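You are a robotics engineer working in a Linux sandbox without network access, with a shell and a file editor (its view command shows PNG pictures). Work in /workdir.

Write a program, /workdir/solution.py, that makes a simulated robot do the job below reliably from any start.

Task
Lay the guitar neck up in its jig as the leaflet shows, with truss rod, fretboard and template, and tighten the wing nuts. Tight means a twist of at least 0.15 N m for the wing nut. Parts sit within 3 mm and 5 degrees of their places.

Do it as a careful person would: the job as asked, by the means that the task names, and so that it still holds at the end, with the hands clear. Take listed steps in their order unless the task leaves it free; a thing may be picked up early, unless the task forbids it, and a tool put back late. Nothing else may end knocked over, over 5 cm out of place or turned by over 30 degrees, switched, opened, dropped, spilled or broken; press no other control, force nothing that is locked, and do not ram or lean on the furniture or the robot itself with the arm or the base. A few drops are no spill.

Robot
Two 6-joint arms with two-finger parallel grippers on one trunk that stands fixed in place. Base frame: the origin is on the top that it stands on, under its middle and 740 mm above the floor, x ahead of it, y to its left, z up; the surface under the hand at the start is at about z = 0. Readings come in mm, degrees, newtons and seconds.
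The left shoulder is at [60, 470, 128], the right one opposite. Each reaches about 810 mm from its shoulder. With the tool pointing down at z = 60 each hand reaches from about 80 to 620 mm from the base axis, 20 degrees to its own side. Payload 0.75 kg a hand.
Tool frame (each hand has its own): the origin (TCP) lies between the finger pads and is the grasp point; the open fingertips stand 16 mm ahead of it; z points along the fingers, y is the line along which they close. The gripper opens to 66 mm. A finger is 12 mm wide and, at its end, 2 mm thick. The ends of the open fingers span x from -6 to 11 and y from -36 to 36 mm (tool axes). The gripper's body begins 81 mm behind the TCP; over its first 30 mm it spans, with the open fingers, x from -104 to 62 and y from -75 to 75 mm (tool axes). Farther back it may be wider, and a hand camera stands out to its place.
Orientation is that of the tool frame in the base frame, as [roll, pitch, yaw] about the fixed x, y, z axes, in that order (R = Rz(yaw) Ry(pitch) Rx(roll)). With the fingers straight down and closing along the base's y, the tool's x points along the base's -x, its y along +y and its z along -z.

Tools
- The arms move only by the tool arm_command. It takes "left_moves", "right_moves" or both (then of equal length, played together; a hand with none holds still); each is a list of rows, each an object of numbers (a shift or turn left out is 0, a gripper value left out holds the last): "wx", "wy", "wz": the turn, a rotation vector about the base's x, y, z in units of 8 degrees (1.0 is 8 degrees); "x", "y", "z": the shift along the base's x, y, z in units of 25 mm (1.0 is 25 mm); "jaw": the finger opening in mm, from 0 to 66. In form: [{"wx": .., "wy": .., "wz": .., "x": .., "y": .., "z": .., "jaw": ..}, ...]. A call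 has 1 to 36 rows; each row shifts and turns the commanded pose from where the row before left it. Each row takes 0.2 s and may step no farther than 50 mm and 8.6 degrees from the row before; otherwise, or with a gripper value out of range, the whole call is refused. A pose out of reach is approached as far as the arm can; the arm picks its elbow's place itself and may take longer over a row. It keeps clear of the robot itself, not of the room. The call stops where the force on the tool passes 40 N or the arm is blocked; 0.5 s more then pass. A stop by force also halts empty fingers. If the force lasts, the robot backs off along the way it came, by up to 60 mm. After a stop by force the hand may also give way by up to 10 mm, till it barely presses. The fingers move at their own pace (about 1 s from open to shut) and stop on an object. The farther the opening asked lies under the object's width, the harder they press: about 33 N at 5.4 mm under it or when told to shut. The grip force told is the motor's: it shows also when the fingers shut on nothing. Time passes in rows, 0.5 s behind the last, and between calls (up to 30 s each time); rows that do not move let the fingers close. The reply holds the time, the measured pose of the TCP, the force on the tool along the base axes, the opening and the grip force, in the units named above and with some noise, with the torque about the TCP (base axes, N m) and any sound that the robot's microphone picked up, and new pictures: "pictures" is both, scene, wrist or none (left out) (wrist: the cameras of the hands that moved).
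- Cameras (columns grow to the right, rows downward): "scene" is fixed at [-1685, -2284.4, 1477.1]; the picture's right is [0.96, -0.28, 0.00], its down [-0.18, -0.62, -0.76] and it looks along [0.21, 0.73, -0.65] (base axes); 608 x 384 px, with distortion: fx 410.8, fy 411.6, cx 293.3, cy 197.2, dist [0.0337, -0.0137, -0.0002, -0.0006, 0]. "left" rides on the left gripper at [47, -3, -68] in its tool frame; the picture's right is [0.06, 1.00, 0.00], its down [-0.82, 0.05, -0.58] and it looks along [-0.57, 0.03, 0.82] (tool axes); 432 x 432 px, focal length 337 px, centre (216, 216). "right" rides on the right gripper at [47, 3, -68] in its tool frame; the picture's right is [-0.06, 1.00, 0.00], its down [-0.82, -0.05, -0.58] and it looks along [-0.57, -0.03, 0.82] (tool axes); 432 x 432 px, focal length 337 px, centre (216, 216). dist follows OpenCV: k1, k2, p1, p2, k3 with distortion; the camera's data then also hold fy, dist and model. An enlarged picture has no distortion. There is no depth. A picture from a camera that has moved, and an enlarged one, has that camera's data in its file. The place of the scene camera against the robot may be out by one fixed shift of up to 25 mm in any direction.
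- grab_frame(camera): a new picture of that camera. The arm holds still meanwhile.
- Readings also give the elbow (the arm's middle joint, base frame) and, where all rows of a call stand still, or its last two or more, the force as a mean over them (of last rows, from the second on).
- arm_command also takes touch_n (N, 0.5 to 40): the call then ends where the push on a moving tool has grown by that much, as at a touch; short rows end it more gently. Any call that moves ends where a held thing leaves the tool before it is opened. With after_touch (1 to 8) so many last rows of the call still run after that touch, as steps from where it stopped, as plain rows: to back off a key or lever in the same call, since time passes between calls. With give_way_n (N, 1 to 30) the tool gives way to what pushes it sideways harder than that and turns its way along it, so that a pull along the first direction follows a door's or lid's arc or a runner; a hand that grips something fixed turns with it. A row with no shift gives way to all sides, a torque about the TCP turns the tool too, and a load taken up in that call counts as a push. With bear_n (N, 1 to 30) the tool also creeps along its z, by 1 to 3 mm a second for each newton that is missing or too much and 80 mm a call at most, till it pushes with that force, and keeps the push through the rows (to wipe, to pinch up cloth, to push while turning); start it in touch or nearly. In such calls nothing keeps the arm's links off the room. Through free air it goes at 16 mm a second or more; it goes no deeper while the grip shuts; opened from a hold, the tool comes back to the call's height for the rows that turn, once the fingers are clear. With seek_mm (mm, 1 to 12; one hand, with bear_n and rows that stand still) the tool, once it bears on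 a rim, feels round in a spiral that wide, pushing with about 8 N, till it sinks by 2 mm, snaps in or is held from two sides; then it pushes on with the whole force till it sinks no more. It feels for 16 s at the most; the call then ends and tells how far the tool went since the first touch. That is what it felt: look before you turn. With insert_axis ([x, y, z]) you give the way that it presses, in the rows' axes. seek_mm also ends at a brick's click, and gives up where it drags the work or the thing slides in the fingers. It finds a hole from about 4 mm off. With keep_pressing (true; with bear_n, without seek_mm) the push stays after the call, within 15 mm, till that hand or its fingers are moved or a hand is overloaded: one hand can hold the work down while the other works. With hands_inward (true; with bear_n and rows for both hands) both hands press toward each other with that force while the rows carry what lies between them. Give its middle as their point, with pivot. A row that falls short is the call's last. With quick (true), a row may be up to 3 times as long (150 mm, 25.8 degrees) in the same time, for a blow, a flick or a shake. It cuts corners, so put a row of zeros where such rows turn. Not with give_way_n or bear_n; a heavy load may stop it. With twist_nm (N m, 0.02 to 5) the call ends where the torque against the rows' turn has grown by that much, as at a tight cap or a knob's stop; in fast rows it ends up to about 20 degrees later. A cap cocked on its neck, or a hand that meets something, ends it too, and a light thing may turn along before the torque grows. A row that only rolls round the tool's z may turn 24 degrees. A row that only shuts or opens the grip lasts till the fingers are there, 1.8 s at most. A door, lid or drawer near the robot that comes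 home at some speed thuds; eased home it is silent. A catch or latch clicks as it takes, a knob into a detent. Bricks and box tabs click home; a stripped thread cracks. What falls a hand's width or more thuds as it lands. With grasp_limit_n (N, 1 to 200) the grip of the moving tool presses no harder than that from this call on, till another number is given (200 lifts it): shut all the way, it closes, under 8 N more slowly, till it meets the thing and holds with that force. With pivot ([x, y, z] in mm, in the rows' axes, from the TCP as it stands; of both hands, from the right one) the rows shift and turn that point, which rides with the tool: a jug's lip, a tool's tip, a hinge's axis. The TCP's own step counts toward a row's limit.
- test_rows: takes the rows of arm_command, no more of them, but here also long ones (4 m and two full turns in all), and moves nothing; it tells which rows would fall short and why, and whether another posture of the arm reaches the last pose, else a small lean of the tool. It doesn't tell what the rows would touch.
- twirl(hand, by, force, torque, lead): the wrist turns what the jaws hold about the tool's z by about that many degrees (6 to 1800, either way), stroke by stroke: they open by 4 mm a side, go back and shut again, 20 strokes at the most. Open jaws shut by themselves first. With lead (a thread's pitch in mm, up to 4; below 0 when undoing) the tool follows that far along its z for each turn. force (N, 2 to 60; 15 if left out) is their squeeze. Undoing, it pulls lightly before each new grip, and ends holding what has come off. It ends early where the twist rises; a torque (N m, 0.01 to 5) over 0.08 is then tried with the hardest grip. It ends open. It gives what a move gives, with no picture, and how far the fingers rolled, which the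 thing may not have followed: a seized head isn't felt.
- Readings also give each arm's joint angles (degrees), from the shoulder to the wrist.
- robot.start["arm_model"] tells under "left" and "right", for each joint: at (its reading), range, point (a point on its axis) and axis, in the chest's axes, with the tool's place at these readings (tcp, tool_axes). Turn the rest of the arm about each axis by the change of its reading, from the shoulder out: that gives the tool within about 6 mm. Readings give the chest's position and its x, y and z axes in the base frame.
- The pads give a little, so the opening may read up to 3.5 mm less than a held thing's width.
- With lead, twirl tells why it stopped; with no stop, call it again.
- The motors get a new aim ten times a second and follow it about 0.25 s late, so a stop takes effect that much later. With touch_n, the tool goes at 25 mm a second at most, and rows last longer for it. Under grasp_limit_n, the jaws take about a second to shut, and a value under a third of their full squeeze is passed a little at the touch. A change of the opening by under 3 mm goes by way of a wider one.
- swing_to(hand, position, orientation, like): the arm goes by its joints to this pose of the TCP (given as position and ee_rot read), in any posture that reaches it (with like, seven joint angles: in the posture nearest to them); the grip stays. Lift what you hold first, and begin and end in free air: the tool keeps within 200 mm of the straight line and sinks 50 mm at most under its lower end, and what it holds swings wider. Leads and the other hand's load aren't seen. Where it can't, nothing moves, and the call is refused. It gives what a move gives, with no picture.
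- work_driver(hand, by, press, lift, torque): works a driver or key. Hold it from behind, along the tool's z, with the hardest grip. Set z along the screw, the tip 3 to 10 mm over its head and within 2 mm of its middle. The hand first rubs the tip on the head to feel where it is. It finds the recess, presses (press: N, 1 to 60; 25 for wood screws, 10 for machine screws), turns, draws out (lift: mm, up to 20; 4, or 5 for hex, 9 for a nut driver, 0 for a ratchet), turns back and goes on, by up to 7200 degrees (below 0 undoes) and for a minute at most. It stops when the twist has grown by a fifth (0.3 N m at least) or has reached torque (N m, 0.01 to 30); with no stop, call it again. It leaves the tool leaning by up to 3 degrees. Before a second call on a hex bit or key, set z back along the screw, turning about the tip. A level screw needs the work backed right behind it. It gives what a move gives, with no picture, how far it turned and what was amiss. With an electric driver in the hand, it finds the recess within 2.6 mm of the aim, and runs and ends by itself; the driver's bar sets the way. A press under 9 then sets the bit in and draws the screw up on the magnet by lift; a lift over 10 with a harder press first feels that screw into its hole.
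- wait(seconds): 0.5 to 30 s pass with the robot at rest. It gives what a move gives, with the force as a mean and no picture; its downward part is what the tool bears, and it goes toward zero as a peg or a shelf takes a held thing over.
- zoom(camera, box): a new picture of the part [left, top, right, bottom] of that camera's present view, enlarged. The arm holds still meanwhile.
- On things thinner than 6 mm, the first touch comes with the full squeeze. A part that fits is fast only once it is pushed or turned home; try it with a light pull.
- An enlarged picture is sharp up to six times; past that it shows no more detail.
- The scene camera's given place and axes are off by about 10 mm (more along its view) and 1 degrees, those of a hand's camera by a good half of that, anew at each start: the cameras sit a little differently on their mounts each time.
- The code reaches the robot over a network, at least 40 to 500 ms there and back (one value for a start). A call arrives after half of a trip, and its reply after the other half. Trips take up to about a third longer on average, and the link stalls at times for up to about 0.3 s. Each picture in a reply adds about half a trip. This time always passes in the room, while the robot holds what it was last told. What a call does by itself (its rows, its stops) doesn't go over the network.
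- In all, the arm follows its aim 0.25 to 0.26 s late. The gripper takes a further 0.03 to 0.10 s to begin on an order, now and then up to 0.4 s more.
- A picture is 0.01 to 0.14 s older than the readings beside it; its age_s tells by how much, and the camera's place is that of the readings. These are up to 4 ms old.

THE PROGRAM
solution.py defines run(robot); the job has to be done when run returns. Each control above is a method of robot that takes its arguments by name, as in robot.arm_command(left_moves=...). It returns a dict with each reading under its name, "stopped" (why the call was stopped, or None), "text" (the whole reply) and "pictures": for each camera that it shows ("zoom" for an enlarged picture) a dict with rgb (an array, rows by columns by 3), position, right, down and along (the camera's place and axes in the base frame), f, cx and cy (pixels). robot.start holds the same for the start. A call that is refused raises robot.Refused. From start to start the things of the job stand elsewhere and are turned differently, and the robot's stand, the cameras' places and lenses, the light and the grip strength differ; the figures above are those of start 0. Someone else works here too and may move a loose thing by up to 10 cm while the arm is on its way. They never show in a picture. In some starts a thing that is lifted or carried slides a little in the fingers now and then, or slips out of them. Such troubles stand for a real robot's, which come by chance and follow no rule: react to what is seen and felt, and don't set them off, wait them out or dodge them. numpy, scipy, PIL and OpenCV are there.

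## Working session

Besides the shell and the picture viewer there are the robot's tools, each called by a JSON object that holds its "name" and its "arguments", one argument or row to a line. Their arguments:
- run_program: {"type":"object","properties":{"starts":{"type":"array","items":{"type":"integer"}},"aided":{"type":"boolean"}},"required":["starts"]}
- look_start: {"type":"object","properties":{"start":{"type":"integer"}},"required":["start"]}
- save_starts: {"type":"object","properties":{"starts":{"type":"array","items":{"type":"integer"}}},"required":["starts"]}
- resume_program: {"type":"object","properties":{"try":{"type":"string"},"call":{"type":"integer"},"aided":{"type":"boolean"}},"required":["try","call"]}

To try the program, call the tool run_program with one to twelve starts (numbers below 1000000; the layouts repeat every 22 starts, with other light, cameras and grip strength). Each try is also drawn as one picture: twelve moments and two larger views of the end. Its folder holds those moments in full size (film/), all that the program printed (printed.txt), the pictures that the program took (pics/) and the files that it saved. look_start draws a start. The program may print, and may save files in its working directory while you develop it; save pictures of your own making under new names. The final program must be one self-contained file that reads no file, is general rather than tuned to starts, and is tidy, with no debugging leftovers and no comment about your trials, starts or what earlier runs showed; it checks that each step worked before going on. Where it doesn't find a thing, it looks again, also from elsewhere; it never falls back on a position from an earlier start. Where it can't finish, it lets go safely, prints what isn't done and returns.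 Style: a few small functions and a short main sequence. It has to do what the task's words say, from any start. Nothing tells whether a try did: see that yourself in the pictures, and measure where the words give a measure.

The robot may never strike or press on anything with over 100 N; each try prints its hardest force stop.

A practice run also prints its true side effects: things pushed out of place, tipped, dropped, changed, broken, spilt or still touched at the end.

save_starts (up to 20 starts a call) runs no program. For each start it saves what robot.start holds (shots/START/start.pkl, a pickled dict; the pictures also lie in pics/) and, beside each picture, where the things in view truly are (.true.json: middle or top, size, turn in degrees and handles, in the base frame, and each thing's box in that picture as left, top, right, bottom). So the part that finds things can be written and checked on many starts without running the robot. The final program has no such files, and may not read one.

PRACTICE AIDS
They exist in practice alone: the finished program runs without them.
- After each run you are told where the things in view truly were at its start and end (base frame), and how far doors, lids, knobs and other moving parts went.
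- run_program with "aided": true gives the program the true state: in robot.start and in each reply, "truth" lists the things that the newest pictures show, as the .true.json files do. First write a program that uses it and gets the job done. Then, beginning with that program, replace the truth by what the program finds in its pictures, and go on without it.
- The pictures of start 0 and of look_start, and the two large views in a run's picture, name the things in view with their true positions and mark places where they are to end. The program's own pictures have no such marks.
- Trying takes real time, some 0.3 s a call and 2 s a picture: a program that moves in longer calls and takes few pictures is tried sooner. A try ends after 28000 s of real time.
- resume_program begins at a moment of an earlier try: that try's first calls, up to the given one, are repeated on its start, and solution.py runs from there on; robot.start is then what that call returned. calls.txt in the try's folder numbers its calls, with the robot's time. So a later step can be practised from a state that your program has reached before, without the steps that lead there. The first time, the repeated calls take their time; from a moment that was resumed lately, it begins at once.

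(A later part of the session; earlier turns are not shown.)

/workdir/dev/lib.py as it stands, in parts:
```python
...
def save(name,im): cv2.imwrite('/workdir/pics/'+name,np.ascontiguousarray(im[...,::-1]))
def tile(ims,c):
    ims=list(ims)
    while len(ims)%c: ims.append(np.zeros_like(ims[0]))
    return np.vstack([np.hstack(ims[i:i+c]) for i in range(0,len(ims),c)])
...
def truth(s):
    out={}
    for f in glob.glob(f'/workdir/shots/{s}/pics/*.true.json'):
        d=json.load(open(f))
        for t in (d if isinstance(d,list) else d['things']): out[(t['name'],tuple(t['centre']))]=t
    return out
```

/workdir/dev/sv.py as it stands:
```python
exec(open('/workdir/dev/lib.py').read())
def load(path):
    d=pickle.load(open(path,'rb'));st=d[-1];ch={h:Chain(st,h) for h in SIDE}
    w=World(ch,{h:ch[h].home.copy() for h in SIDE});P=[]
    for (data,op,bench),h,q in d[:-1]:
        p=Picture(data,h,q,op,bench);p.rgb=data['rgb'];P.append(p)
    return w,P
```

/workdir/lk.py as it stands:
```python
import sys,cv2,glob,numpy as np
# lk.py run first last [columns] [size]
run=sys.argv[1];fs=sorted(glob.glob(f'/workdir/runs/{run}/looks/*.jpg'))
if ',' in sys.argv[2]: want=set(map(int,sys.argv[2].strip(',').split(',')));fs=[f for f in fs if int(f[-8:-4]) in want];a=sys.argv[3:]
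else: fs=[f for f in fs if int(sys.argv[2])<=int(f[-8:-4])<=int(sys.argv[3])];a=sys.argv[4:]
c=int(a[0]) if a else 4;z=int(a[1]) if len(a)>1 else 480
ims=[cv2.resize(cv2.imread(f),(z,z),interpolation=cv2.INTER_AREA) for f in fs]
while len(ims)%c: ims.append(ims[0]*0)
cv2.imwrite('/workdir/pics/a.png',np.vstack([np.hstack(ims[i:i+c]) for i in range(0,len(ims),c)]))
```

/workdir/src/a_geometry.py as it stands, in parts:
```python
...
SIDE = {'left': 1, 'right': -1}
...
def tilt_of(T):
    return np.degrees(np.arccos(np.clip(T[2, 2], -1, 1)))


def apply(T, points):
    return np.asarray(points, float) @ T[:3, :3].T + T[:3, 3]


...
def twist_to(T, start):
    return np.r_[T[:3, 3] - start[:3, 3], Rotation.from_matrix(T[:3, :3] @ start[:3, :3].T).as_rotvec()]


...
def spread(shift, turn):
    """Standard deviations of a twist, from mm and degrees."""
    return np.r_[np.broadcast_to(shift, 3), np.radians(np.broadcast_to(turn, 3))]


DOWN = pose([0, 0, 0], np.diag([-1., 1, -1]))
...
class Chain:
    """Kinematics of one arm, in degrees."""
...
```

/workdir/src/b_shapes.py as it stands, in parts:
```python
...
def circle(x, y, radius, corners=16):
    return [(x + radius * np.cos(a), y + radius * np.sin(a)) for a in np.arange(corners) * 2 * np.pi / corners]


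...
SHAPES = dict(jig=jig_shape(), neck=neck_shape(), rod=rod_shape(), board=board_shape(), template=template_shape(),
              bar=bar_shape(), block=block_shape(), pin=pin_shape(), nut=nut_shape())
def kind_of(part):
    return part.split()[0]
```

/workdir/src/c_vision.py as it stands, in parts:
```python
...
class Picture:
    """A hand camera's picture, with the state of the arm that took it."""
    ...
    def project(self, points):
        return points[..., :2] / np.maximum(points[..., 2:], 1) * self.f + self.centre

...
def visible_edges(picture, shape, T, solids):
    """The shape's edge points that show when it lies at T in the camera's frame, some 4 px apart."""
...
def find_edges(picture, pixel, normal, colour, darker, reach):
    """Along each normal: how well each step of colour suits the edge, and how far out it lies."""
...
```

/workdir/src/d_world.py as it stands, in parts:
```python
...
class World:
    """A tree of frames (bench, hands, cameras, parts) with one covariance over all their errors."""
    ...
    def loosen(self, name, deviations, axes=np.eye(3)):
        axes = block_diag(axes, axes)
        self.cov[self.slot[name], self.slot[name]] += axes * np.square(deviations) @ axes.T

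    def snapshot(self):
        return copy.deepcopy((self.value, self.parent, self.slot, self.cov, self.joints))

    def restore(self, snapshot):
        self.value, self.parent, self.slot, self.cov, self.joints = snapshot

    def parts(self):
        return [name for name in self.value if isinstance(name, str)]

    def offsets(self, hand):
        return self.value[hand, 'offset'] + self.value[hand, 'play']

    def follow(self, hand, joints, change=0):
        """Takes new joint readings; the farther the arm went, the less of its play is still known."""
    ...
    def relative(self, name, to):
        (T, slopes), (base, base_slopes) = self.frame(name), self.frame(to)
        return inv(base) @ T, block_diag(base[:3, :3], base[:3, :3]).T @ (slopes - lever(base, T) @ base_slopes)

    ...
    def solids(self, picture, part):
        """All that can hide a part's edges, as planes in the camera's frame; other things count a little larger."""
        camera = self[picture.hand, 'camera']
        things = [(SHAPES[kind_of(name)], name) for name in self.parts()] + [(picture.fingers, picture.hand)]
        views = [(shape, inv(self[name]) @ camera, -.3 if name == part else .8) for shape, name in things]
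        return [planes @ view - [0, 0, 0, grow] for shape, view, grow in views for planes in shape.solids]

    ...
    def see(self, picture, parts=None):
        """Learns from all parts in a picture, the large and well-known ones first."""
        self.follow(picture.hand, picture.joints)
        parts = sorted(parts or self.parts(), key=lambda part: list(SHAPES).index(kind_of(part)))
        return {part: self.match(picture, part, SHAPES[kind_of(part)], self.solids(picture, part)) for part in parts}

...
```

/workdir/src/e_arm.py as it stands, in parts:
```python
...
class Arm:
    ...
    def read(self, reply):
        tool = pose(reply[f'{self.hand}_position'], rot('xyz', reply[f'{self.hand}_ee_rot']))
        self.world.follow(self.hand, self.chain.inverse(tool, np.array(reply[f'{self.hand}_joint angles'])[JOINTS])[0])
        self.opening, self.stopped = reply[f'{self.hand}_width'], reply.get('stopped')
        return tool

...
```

```bash
cd /workdir && grep -hE "held at|PLACED|INSERT|TAKE" runs/012_start*/printed.txt | cut -c1-150; awk '/^\[(9[89]|1[0-4][0-9]) /' runs/012_start2/printed.txt | cut -c1-230 | head -60
```

```text
[30 72s] TAKE neck True
[42 90s] INSERT neck True [-0.08 -0.4   0.5  -0.27 -0.26  0.02]
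[43 90s] held at [-0.44  0.16  0.07  0.33 -0.07 -0.02]
[49 97s] PLACED neck [-0.19  0.23 -0.22 -0.31 -0.19 -0.03]
[61 117s] TAKE rod True
[73 143s] INSERT rod True [ 0.36 -0.94  1.66 -0.35 -0.35  0.5 ]
[74 143s] held at [0.7  0.41 3.03 0.42 1.41 0.04]
[80 152s] PLACED rod [0.55 0.65 2.83 0.67 1.75 0.02]
[84 159s] TAKE pin 0 False
[94 177s] TAKE template True
[106 202s] INSERT template False [-0.07  2.61  7.3   0.81 -0.34  0.27]
[107 202s] held at [-2.64  0.07  7.53  0.35  0.93  0.21]
[114 222s] INSERT template False [-0.06  3.01  7.16  0.8  -0.71  0.57]
[115 222s] held at [-4.19 -0.23  9.52  1.42  0.45  0.14]
[121 230s] PLACED template [-4.2  -0.26  9.52  1.43  0.45  0.14]
[30 75s] TAKE neck True
[49 107s] INSERT neck True [-0.27  0.34  0.26 -0.09 -0.03  0.05]
[50 107s] held at [-0.31 -0.02  0.24  0.17  0.11  0.08]
[56 114s] PLACED neck [-0.37 -0.17  0.34 -0.09  0.11  0.05]
[66 132s] TAKE rod True
[77 156s] INSERT rod False [ 0.06  0.01  2.29 -0.52 -0.27  0.74]
[78 156s] held at [-0.05 -0.09  3.52  0.47  0.72  0.02]
[90 182s] INSERT rod False [ 0.33 -0.81  2.62 -0.55 -0.22  0.45]
[91 182s] held at [ 0.45  0.33  3.11  0.33 -0.2   0.24]
[97 191s] PLACED rod [ 0.41 -0.1  -2.3   0.36 -0.23 -0.03]
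[109 215s] TAKE pin 0 True
[123 250s] INSERT pin 0 False [-0.03  0.88  2.31  0.54 -0.29 -0.47]
[124 250s] held at [-0.82  0.37  2.47  0.35  0.56 -0.42]
[138 280s] INSERT pin 0 False [ 0.02  0.56  2.35  0.41 -0.47 -0.69]
[139 280s] held at [-0.52  0.06  2.62  0.45  0.35 -0.57]
[145 289s] PLACED pin 0 [ 0.53  1.77  4.43 -0.95  0.95 -0.56]
[155 308s] TAKE template True
[165 330s] INSERT template True [-0.86 -0.47  0.93 -0.21 -0.01  0.21]
[166 330s] held at [ 0.4  -0.73  0.81 -0.04 -0.17  0.24]
[172 338s] PLACED template [ 0.54 -0.24  0.22  0.29  0.03 -0.19]
[55 124s] TAKE neck True
[74 170s] INSERT neck False [ 0.3   4.44  4.29  1.12 -0.4  -0.23]
[75 170s] held at [-7.06  0.72  4.35  0.37  0.88 -0.12]
[89 193s] INSERT neck True [-0.49  0.07 -0.62  0.15  0.04 -0.06]
[90 193s] held at [-0.01 -0.19 -0.55 -0.04 -0.15 -0.05]
[96 202s] PLACED neck [-0.11  0.04  0.24 -0.16 -0.01 -0.15]
[108 224s] TAKE rod True
[122 248s] INSERT rod True [ 0.08 -0.96  0.71 -0.2  -0.19  0.06]
[123 248s] held at [0.6  0.37 1.95 0.22 0.9  0.09]
[129 257s] PLACED rod [0.39 0.59 1.03 0.34 1.23 0.06]
[139 276s] TAKE pin 0 True
[152 303s] INSERT pin 0 False [ 0.56  0.74  2.57  0.51 -0.49 -0.4 ]
[153 303s] held at [-0.52  0.51  2.71  0.46  0.5  -0.42]
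[167 334s] INSERT pin 0 False [ 0.41  0.91  2.34  0.51 -0.71 -0.48]
[168 334s] held at [-0.64  0.24  2.74  0.63  0.48 -0.44]
[174 342s] PLACED pin 0 [-0.04  0.88  2.94  0.15  0.7  -0.44]
[183 359s] TAKE template True
[194 377s] INSERT template True [-0.22  0.22  0.27  0.2  -0.05 -0.06]
[195 377s] held at [ 0.37 -0.49  0.61  0.13  0.24 -0.  ]
[201 386s] PLACED template [ 0.54 -0.35  0.24  0.39  0.03 -0.18]
[100 198s] look right jig:0.72 neck:0.91 rod:1.00 board:0.69 template:1.00 bar 1:0.70 block:0.94
[102 202s] look right jig:0.22 neck:0.95 block:0.95 pin 0:0.00 pin 1:0.00
[106 210s] settle right [ 0.    0.47 -0.22 -0.19  0.03  0.03] lag [-0.39  0.13  0.12 -0.09 -0.04 -0.46]
[107 212s] lower 14.2 tool [ 336.77 -435.61   42.37] give [-0.12  0.44  0.03  0.09 -0.02 -0.12] F [0.8, -0.9, 2.5] M [-0.01, 0.07, 0.1] w 24.5
[108 213s] jaw 0 tool [ 335.78 -435.72   41.71] give [-1.12  0.33 -0.68 -0.    0.28 -0.11] F [-1.3, -2.0, 1.5] M [0.05, -0.07, 0.03] w 4.6
[109 215s] lower -40.0 tool [ 331.45 -436.42   73.83] give [-5.56  0.01 -8.55 -0.15  1.89  0.04] F [0.2, -1.1, -3.8] M [0.08, -0.07, 0.07] w 4.6
[109 215s] TAKE pin 0 True
[113 221s] look right jig:0.95 neck:0.91 bar 0:1.00 pin 0 in hand moved [ 0.03 -0.   -0.03 -0.   -0.02 -0.  ]
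[114 224s] settle right [ 0.25  0.21  2.01  0.25 -0.26  0.14] lag [-0.39  0.43  0.05 -0.04  0.09 -0.35]
[115 224s] look right jig:0.90 neck:0.42 bar 0:0.77 pin 0 in hand moved [ 0.01  0.    0.    0.   -0.    0.  ]
[116 224s] look right jig:0.83 neck:0.22 pin 0 in hand moved [-0.  0.  0.  0.  0.  0.]
[119 231s] settle right [-0.09  0.3   0.41  0.1  -0.22  0.22] lag [-0.33  0.35  0.17 -0.23  0.02 -0.25]
[120 233s] lower 9.6 tool [ 349.69 -122.98   70.99] give [-0.02  0.08  4.58  0.12  0.01 -0.21] F [1.6, -0.1, 10.6] M [-0.21, 0.18, 0.01] w 4.6
[121 240s] felt tool [ 348.4  -123.86   61.84] give [-1.26 -0.77 -4.64 -0.14  0.17 -0.41] F [-0.8, -2.0, -0.2] M [0.09, -0.14, -0.08] w 4.6
[122 242s] lower 10.0 tool [ 348.6  -123.06   61.62] give [-1.06  0.03  5.17  0.03  0.06 -0.41] F [-0.2, -1.8, 14.5] M [-0.21, 0.23, -0.05] w 4.6
[123 250s] felt tool [ 349.49 -122.34   61.53] give [-0.16  0.73  5.18  0.57 -0.4  -0.43] F [-3.5, -5.0, 9.8] M [-0.01, -0.04, -0.03] w 4.6
[123 250s] INSERT pin 0 False [-0.03  0.88  2.31  0.54 -0.29 -0.47]
[124 250s] look right jig:0.94 neck:0.80 bar 0:1.00 pin 0 in hand moved [ 0.    0.    0.01  0.   -0.    0.  ]
[124 250s] held at [-0.82  0.37  2.47  0.35  0.56 -0.42]
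[125 254s] lower -30.0 tool [ 346.54 -125.49   72.43] give [ -3.42  -2.44 -14.46  -1.27   1.37  -0.27] F [1.1, 1.3, -2.7] M [0.04, -0.07, -0.02] w 4.6
[126 254s] look right jig:0.51 neck:1.00 bar 0:0.67 pin 0 in hand moved [ 0.01  0.   -0.    0.    0.01  0.  ]
[127 256s] settle right [-0.7   0.86 -0.07  0.2  -0.26 -0.13] lag [-0.5   0.51 -0.1  -0.15  0.45 -0.57]
[128 256s] look right jig:0.64 neck:0.82 bar 0:0.74 pin 0 in hand moved [0.   0.   0.01 0.   0.01 0.  ]
[129 256s] look right jig:0.73 neck:0.43 pin 0 in hand moved [ 0.01 -0.   -0.01 -0.   -0.    0.  ]
[135 269s] settle right [ 0.25  0.94  0.71  0.21 -0.29  0.24] lag [-0.47  0.49  0.01 -0.12  0.17 -0.46]
[136 270s] lower 9.3 tool [ 349.42 -123.08   66.68] give [-0.07  0.49  0.12 -0.05  0.23 -0.12] F [1.0, 1.0, 1.6] M [-0.08, 0.04, 0.07] w 4.6
[137 272s] lower 10.0 tool [ 349.41 -122.86   61.76] give [-0.04  0.72  5.22  0.03  0.18 -0.12] F [-0.4, -2.0, 10.8] M [-0.18, 0.15, 0.08] w 4.6
[138 280s] felt tool [ 349.43 -122.75   61.56] give [-0.04  0.82  5.13  0.5  -0.58 -0.63] F [-2.7, -4.4, 7.8] M [-0.02, -0.1, -0.05] w 4.6
[138 280s] INSERT pin 0 False [ 0.02  0.56  2.35  0.41 -0.47 -0.69]
[139 280s] look right jig:0.87 neck:0.83 bar 0:0.69 pin 0 in hand moved [ 0.01  0.   -0.    0.   -0.    0.  ]
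[139 280s] held at [-0.52  0.06  2.62  0.45  0.35 -0.57]
[140 282s] jaw 24 tool [ 346.98 -124.06   56.94] give [-2.1  -0.56  0.09 -0.22  0.34 -0.42] F [-3.3, -4.5, 4.7] M [0.03, -0.1, -0.04] w 23.9
[141 284s] lower -60.0 tool [ 345.62 -125.25  101.13] give [ -3.96  -1.75 -15.84  -1.52   1.64  -0.17] F [0.7, 0.8, -3.1] M [0.04, -0.05, -0.02] w 24.3
[142 286s] jaw 66 tool [ 345.82 -124.85  101.91] give [ -3.77  -1.36 -15.03  -1.44   1.59  -0.17] F [0.2, -0.2, -2.4] M [0.02, 0.02, 0.03] w 65.7
[143 286s] look right jig:1.00 neck:0.91 template:1.00 bar 0:0.81 bar 1:0.95 pin 0:0.36
[145 289s] look right jig:0.73 neck:0.92 rod:1.00 template:1.00 bar 0:0.94 bar 1:0.95
[145 289s] PLACED pin 0 [ 0.53  1.77  4.43 -0.95  0.95 -0.56]
[145 289s] CHECKPOINT pin 0 cpu 80
[145 289s] plan template (489.9,-346.9,12.0 yaw -87.16 tilt 0.00) ('right', '(0.0,1.5,17.3 yaw -176.00 tilt 0.00)', '(362.6,-269.8,33.8 yaw -90.26 tilt 0.10)')
[148 294s] look right jig:0.21 neck:0.84 rod:1.00 board:0.74 template:1.00 bar 0:1.00 bar 1:1.00
```

```bash
cd /workdir && python3 lk.py 012_start2 102,113,116,143,97,145, 3 540
```

```text
(no output)
```

View /workdir/pics/a.png

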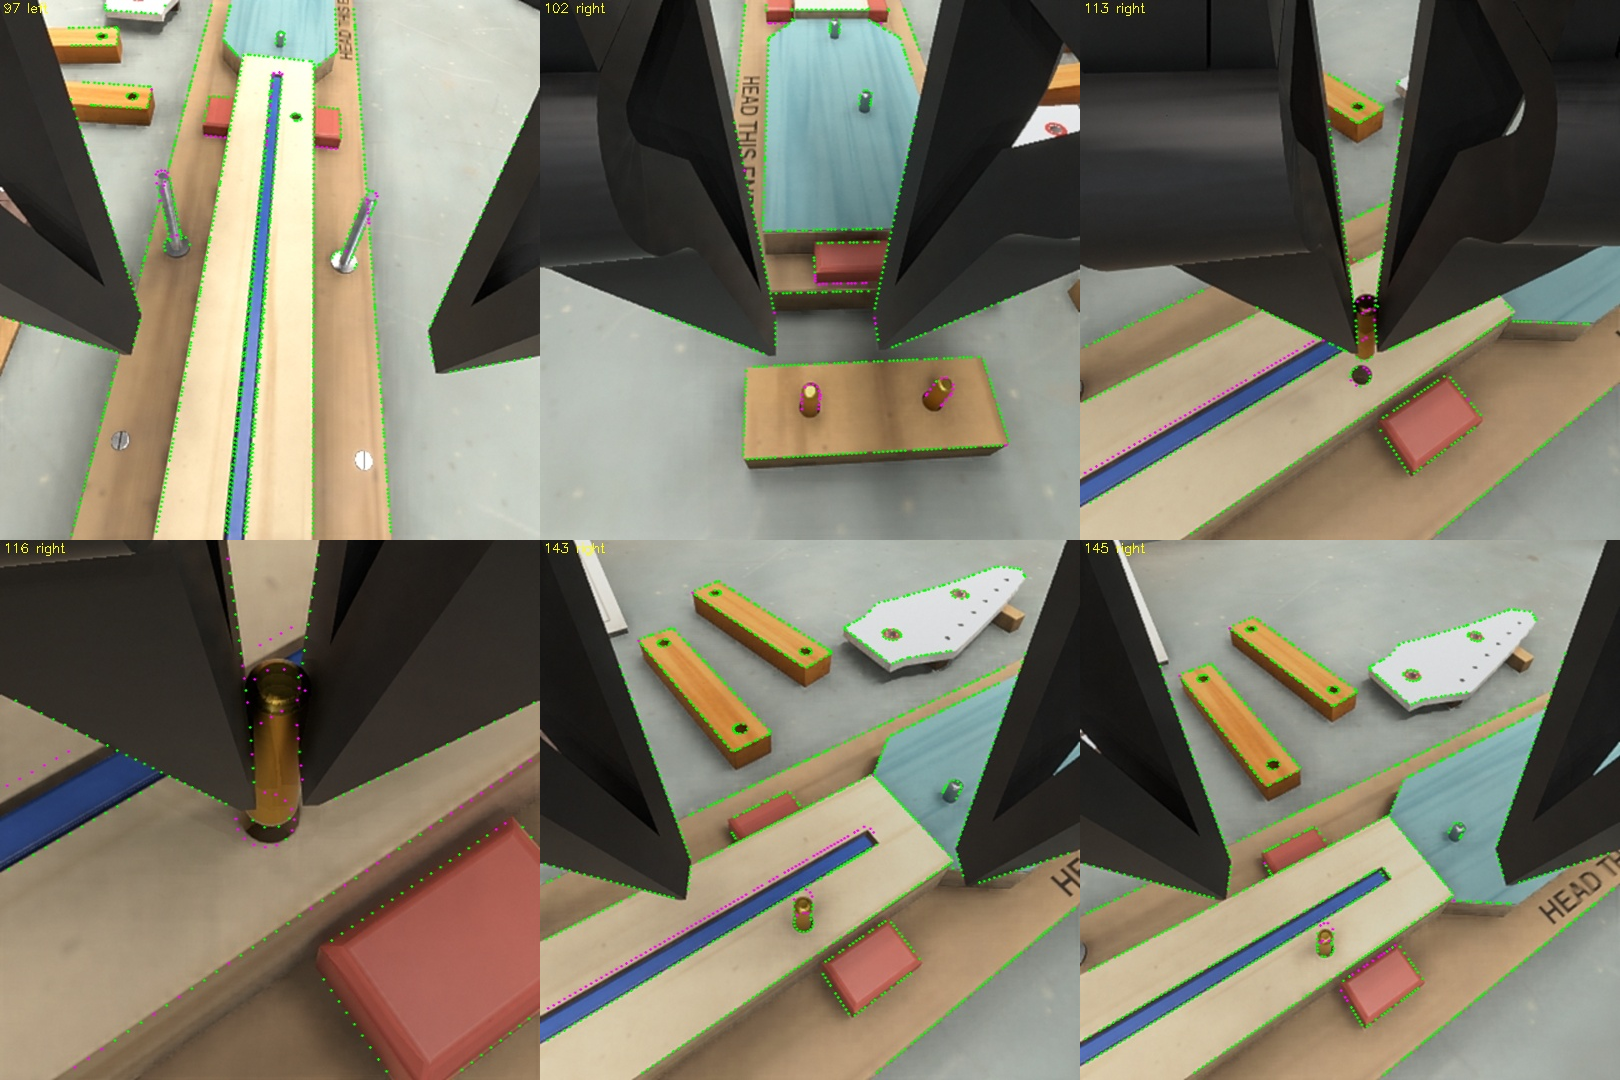

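```bash
cd /workdir && cat >> dev/sv.py <<'E'
def look(run,n):
    snap,(data,op,bench),h,q=pickle.load(open(f'/workdir/runs/{run}/looks/{n:04d}.pkl','rb'))
    st=pickle.load(open(sorted(glob.glob(f'/workdir/runs/{run}/survey_*.pkl')+glob.glob(f'/workdir/runs/{run}/start.pkl'))[0],'rb'))[-1];ch={g:Chain(st,g) for g in SIDE}
    w=World(ch,{g:ch[g].home.copy() for g in SIDE});w.restore(snap);p=Picture(data,h,q,op,bench);p.rgb=data['rgb'];w.follow(h,q)
    return w,p
def crop(w,p,part,mm=22,out=400,at=(0,0,13)):
    c=apply(w.relative(part,(p.hand,'camera'))[0],at);u=p.project(c);r=mm*p.f/c[2];z=out/2/r
    M=np.array([[z,0,out/2-z*(u[0]-.5)-.5],[0,z,out/2-z*(u[1]-.5)-.5]]);im=cv2.warpAffine(p.rgb,M,(out,out),flags=cv2.INTER_CUBIC)
    for n in w.parts():
        px,nm,sl,col,dk=visible_edges(p,SHAPES[kind_of(n)],w.relative(n,(p.hand,'camera'))[0],w.solids(p,n))
        if not len(px): continue
        m,o,_=find_edges(p,px,nm,col,dk,3);ok=((m>.15)&(abs(o)<1.5)).any(1)
        for v,g in zip(px,ok): cv2.circle(im,tuple(np.int32(((v-u)*z+out/2-.5)*8)),10,(0,255,0) if g else (255,0,255),-1,cv2.LINE_AA,3)
    return np.ascontiguousarray(im[::-1,::-1])
E
cat > dev/w4.py <<'E'
exec(open('/workdir/dev/sv.py').read())
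for k,v in truth(0).items():
    if k[0].startswith(('loc','pin','truss')): print({a:b for a,b in v.items() if a!='box'})
ims=[]
for run,n in [('012_start2',102),('012_start2',113),('012_start2',116),('012_start2',143),('012_start8',132),('012_start8',134),('012_start8',146),('012_start8',172)]:
    ns=[int(f[-8:-4]) for f in glob.glob(f'/workdir/runs/{run}/looks/*.pkl')];n=min(ns,key=lambda m:abs(m-n))
    w,p=look(run,n);print(n,w.see(p));ims.append(crop(w,p,'pin 0'))
save('a.png',tile(ims,4))
E
python3 dev/w4.py
```

```text
{'name': 'truss rod', 'centre': [473.0, 351.0, 17.0], 'size': [428.0, 9.0, 9.0], 'yaw': -90.0, 'tilt': 0, 'foot_top_z': [12.0, 21.0]}
{'name': 'locating pin', 'centre': [358.0, -274.0, 22.0], 'size': [6.0, 6.0, 26.0], 'yaw': 111.0, 'tilt': 0, 'foot_top_z': [9.0, 35.0]}
{'name': 'locating pin', 'centre': [399.0, -258.0, 22.0], 'size': [6.0, 6.0, 26.0], 'yaw': 111.0, 'tilt': 0, 'foot_top_z': [9.0, 35.0]}
{'name': 'pin block', 'centre': [378.0, -266.0, 9.0], 'size': [32.0, 90.0, 18.0], 'yaw': -69.0, 'tilt': 0, 'foot_top_z': [0.0, 18.0]}
102 {'jig': np.float64(0.22424774694011068), 'neck': np.float64(0.9475327129592741), 'rod': None, 'board': None, 'template': None, 'bar 0': None, 'bar 1': None, 'block': np.float64(0.946053163018138), 'pin 0': np.float64(0.0), 'pin 1': np.float64(0.0), 'nut 0': None, 'nut 1': None, 'nut 2': None, 'nut 3': None}
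113 {'jig': np.float64(0.999999999999996), 'neck': np.float64(0.9115063956154089), 'rod': None, 'board': None, 'template': None, 'bar 0': np.float64(0.9999999999996427), 'bar 1': None, 'block': None, 'pin 0': None, 'pin 1': None, 'nut 0': None, 'nut 1': None, 'nut 2': None, 'nut 3': None}
116 {'jig': np.float64(0.8309042550518617), 'neck': np.float64(0.22357536054635746), 'rod': None, 'board': None, 'template': None, 'bar 0': None, 'bar 1': None, 'block': None, 'pin 0': None, 'pin 1': None, 'nut 0': None, 'nut 1': None, 'nut 2': None, 'nut 3': None}
143 {'jig': np.float64(0.9631203569534608), 'neck': np.float64(0.9133713991265128), 'rod': None, 'board': None, 'template': np.float64(0.9999999999999946), 'bar 0': np.float64(0.9471986357146503), 'bar 1': np.float64(0.9481900281113969), 'block': None, 'pin 0': np.float64(0.35624695072797935), 'pin 1': None, 'nut 0': None, 'nut 1': None, 'nut 2': None, 'nut 3': None}
132 {'jig': None, 'neck': None, 'rod': None, 'board': None, 'template': None, 'bar 0': None, 'bar 1': None, 'block': np.float64(0.9999999999999917), 'pin 0': None, 'pin 1': np.float64(0.0), 'nut 0': None, 'nut 1': None, 'nut 2': None, 'nut 3': None}
134 {'jig': None, 'neck': None, 'rod': None, 'board': None, 'template': None, 'bar 0': None, 'bar 1': None, 'block': np.float64(0.9999999999999994), 'pin 0': np.float64(0.13347779472880353), 'pin 1': np.float64(0.12829612800340168), 'nut 0': None, 'nut 1': None, 'nut 2': None, 'nut 3': None}
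146 {'jig': np.float64(0.5964278759603132), 'neck': np.float64(0.43816269918038336), 'rod': np.float64(0.9999999756694608), 'board': None, 'template': None, 'bar 0': None, 'bar 1': None, 'block': None, 'pin 0': None, 'pin 1': None, 'nut 0': None, 'nut 1': None, 'nut 2': None, 'nut 3': None}
172 {'jig': np.float64(0.8726992247609406), 'neck': np.float64(0.8408489184662237), 'rod': np.float64(0.9999999999577743), 'board': None, 'template': np.float64(0.9999999999999077), 'bar 0': np.float64(0.9999999999999079), 'bar 1': np.float64(0.9999999999999966), 'block': np.float64(0.356123553191209), 'pin 0': np.float64(0.9999999999999986), 'pin 1': None, 'nut 0': None, 'nut 1': None, 'nut 2': None, 'nut 3': None}
```

View /workdir/pics/a.png

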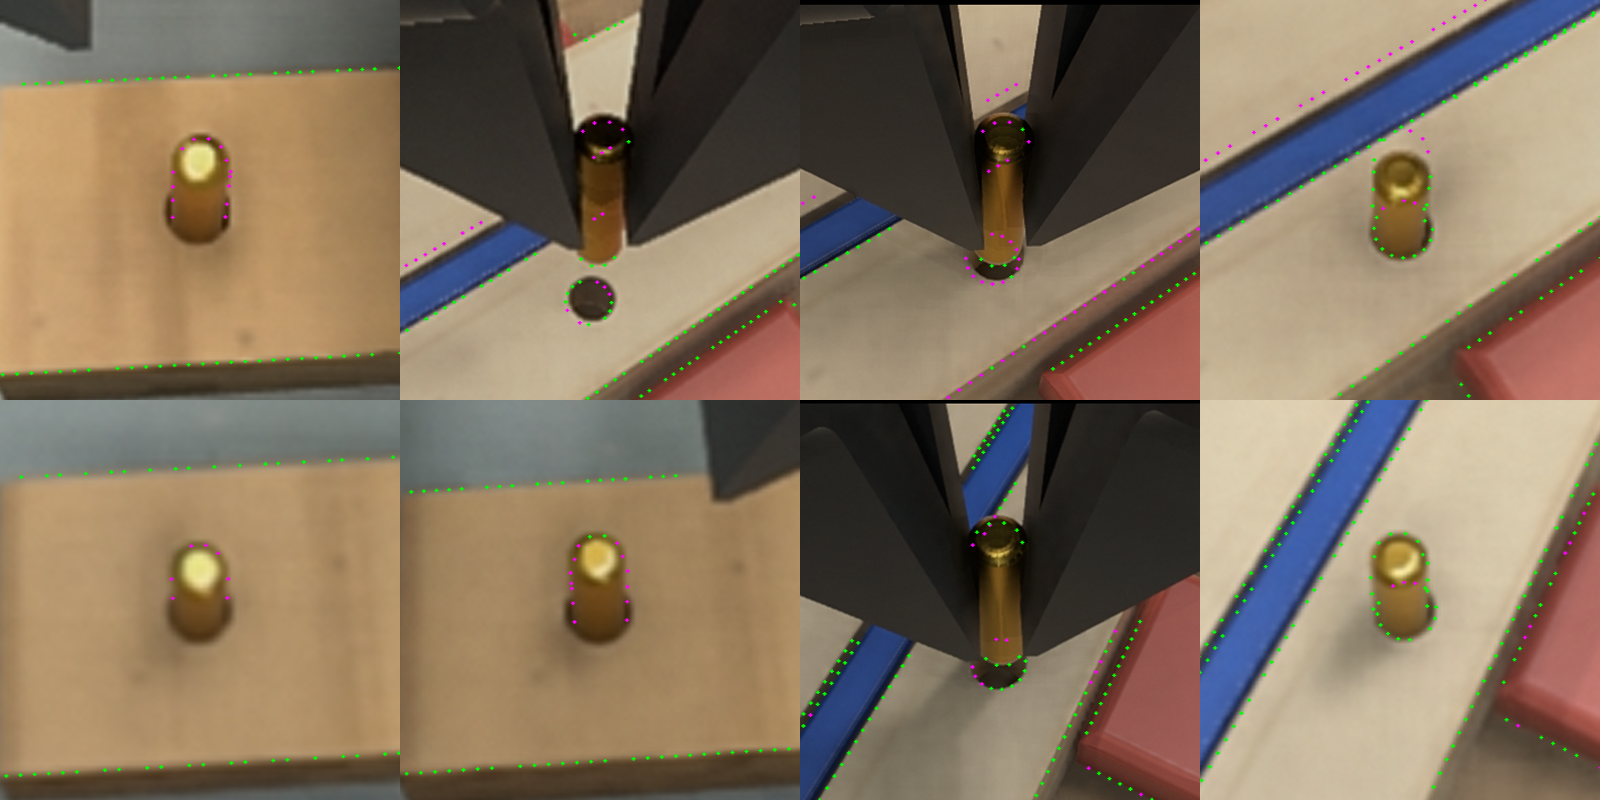

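```bash
cd /workdir && cat > dev/w5.py <<'E'
exec(open('/workdir/dev/sv.py').read())
ims=[]
for run,n in [('012_start2',113),('012_start2',116),('012_start2',143)]:
    w,p=look(run,n);T0=w.relative('neck','right')[0];print(tilt_of(w['right']@DOWN),w['neck'][:3,3],w['jig'][:3,3],w.value['right','camera'][:3,3],w.offsets('right'))
    b=w.snapshot();r=w.see(p);ims.append(crop(w,p,'pin 0',40,600));w.restore(b)
    w.loosen('neck',spread(2,.5));r=w.see(p,['neck']);r=w.see(p,['neck']);print(n,r,twist_to(w['right']@w.relative('neck','right')[0],w['right']@T0)*[1,1,1,57,57,57]);ims.append(crop(w,p,'pin 0',40,600))
save('a.png',tile(ims[::2]+ims[1::2],3))
E
python3 dev/w5.py
```

```text
0.5616580091013511 [363.71 -40.21  17.95] [363.67 -38.1    0.06] [ 48.25   6.63 -74.99] [ 0.   -0.28  0.27 -1.28  1.88 -1.65]
113 {'neck': np.float64(0.9827470813658857)} [ 1.25 -1.3  -0.18 -0.08 -0.02 -0.18]
0.5431079340446714 [363.71 -40.26  17.99] [363.67 -38.06   0.06] [ 48.31   6.59 -75.02] [ 0.11 -0.26  0.25 -1.32  1.97 -1.68]
116 {'neck': np.float64(0.3045220130436675)} [-0.02  0.   -0.   -0.    0.    0.  ]
2.2311568675093656 [363.72 -40.45  17.95] [363.75 -38.14   0.06] [ 48.3    6.77 -75.03] [ 0.02 -0.2   0.08 -1.23  2.12 -1.76]
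143 {'neck': np.float64(0.839729500585438)} [ 0.15  0.14 -0.14 -0.17  0.06 -0.14]
```

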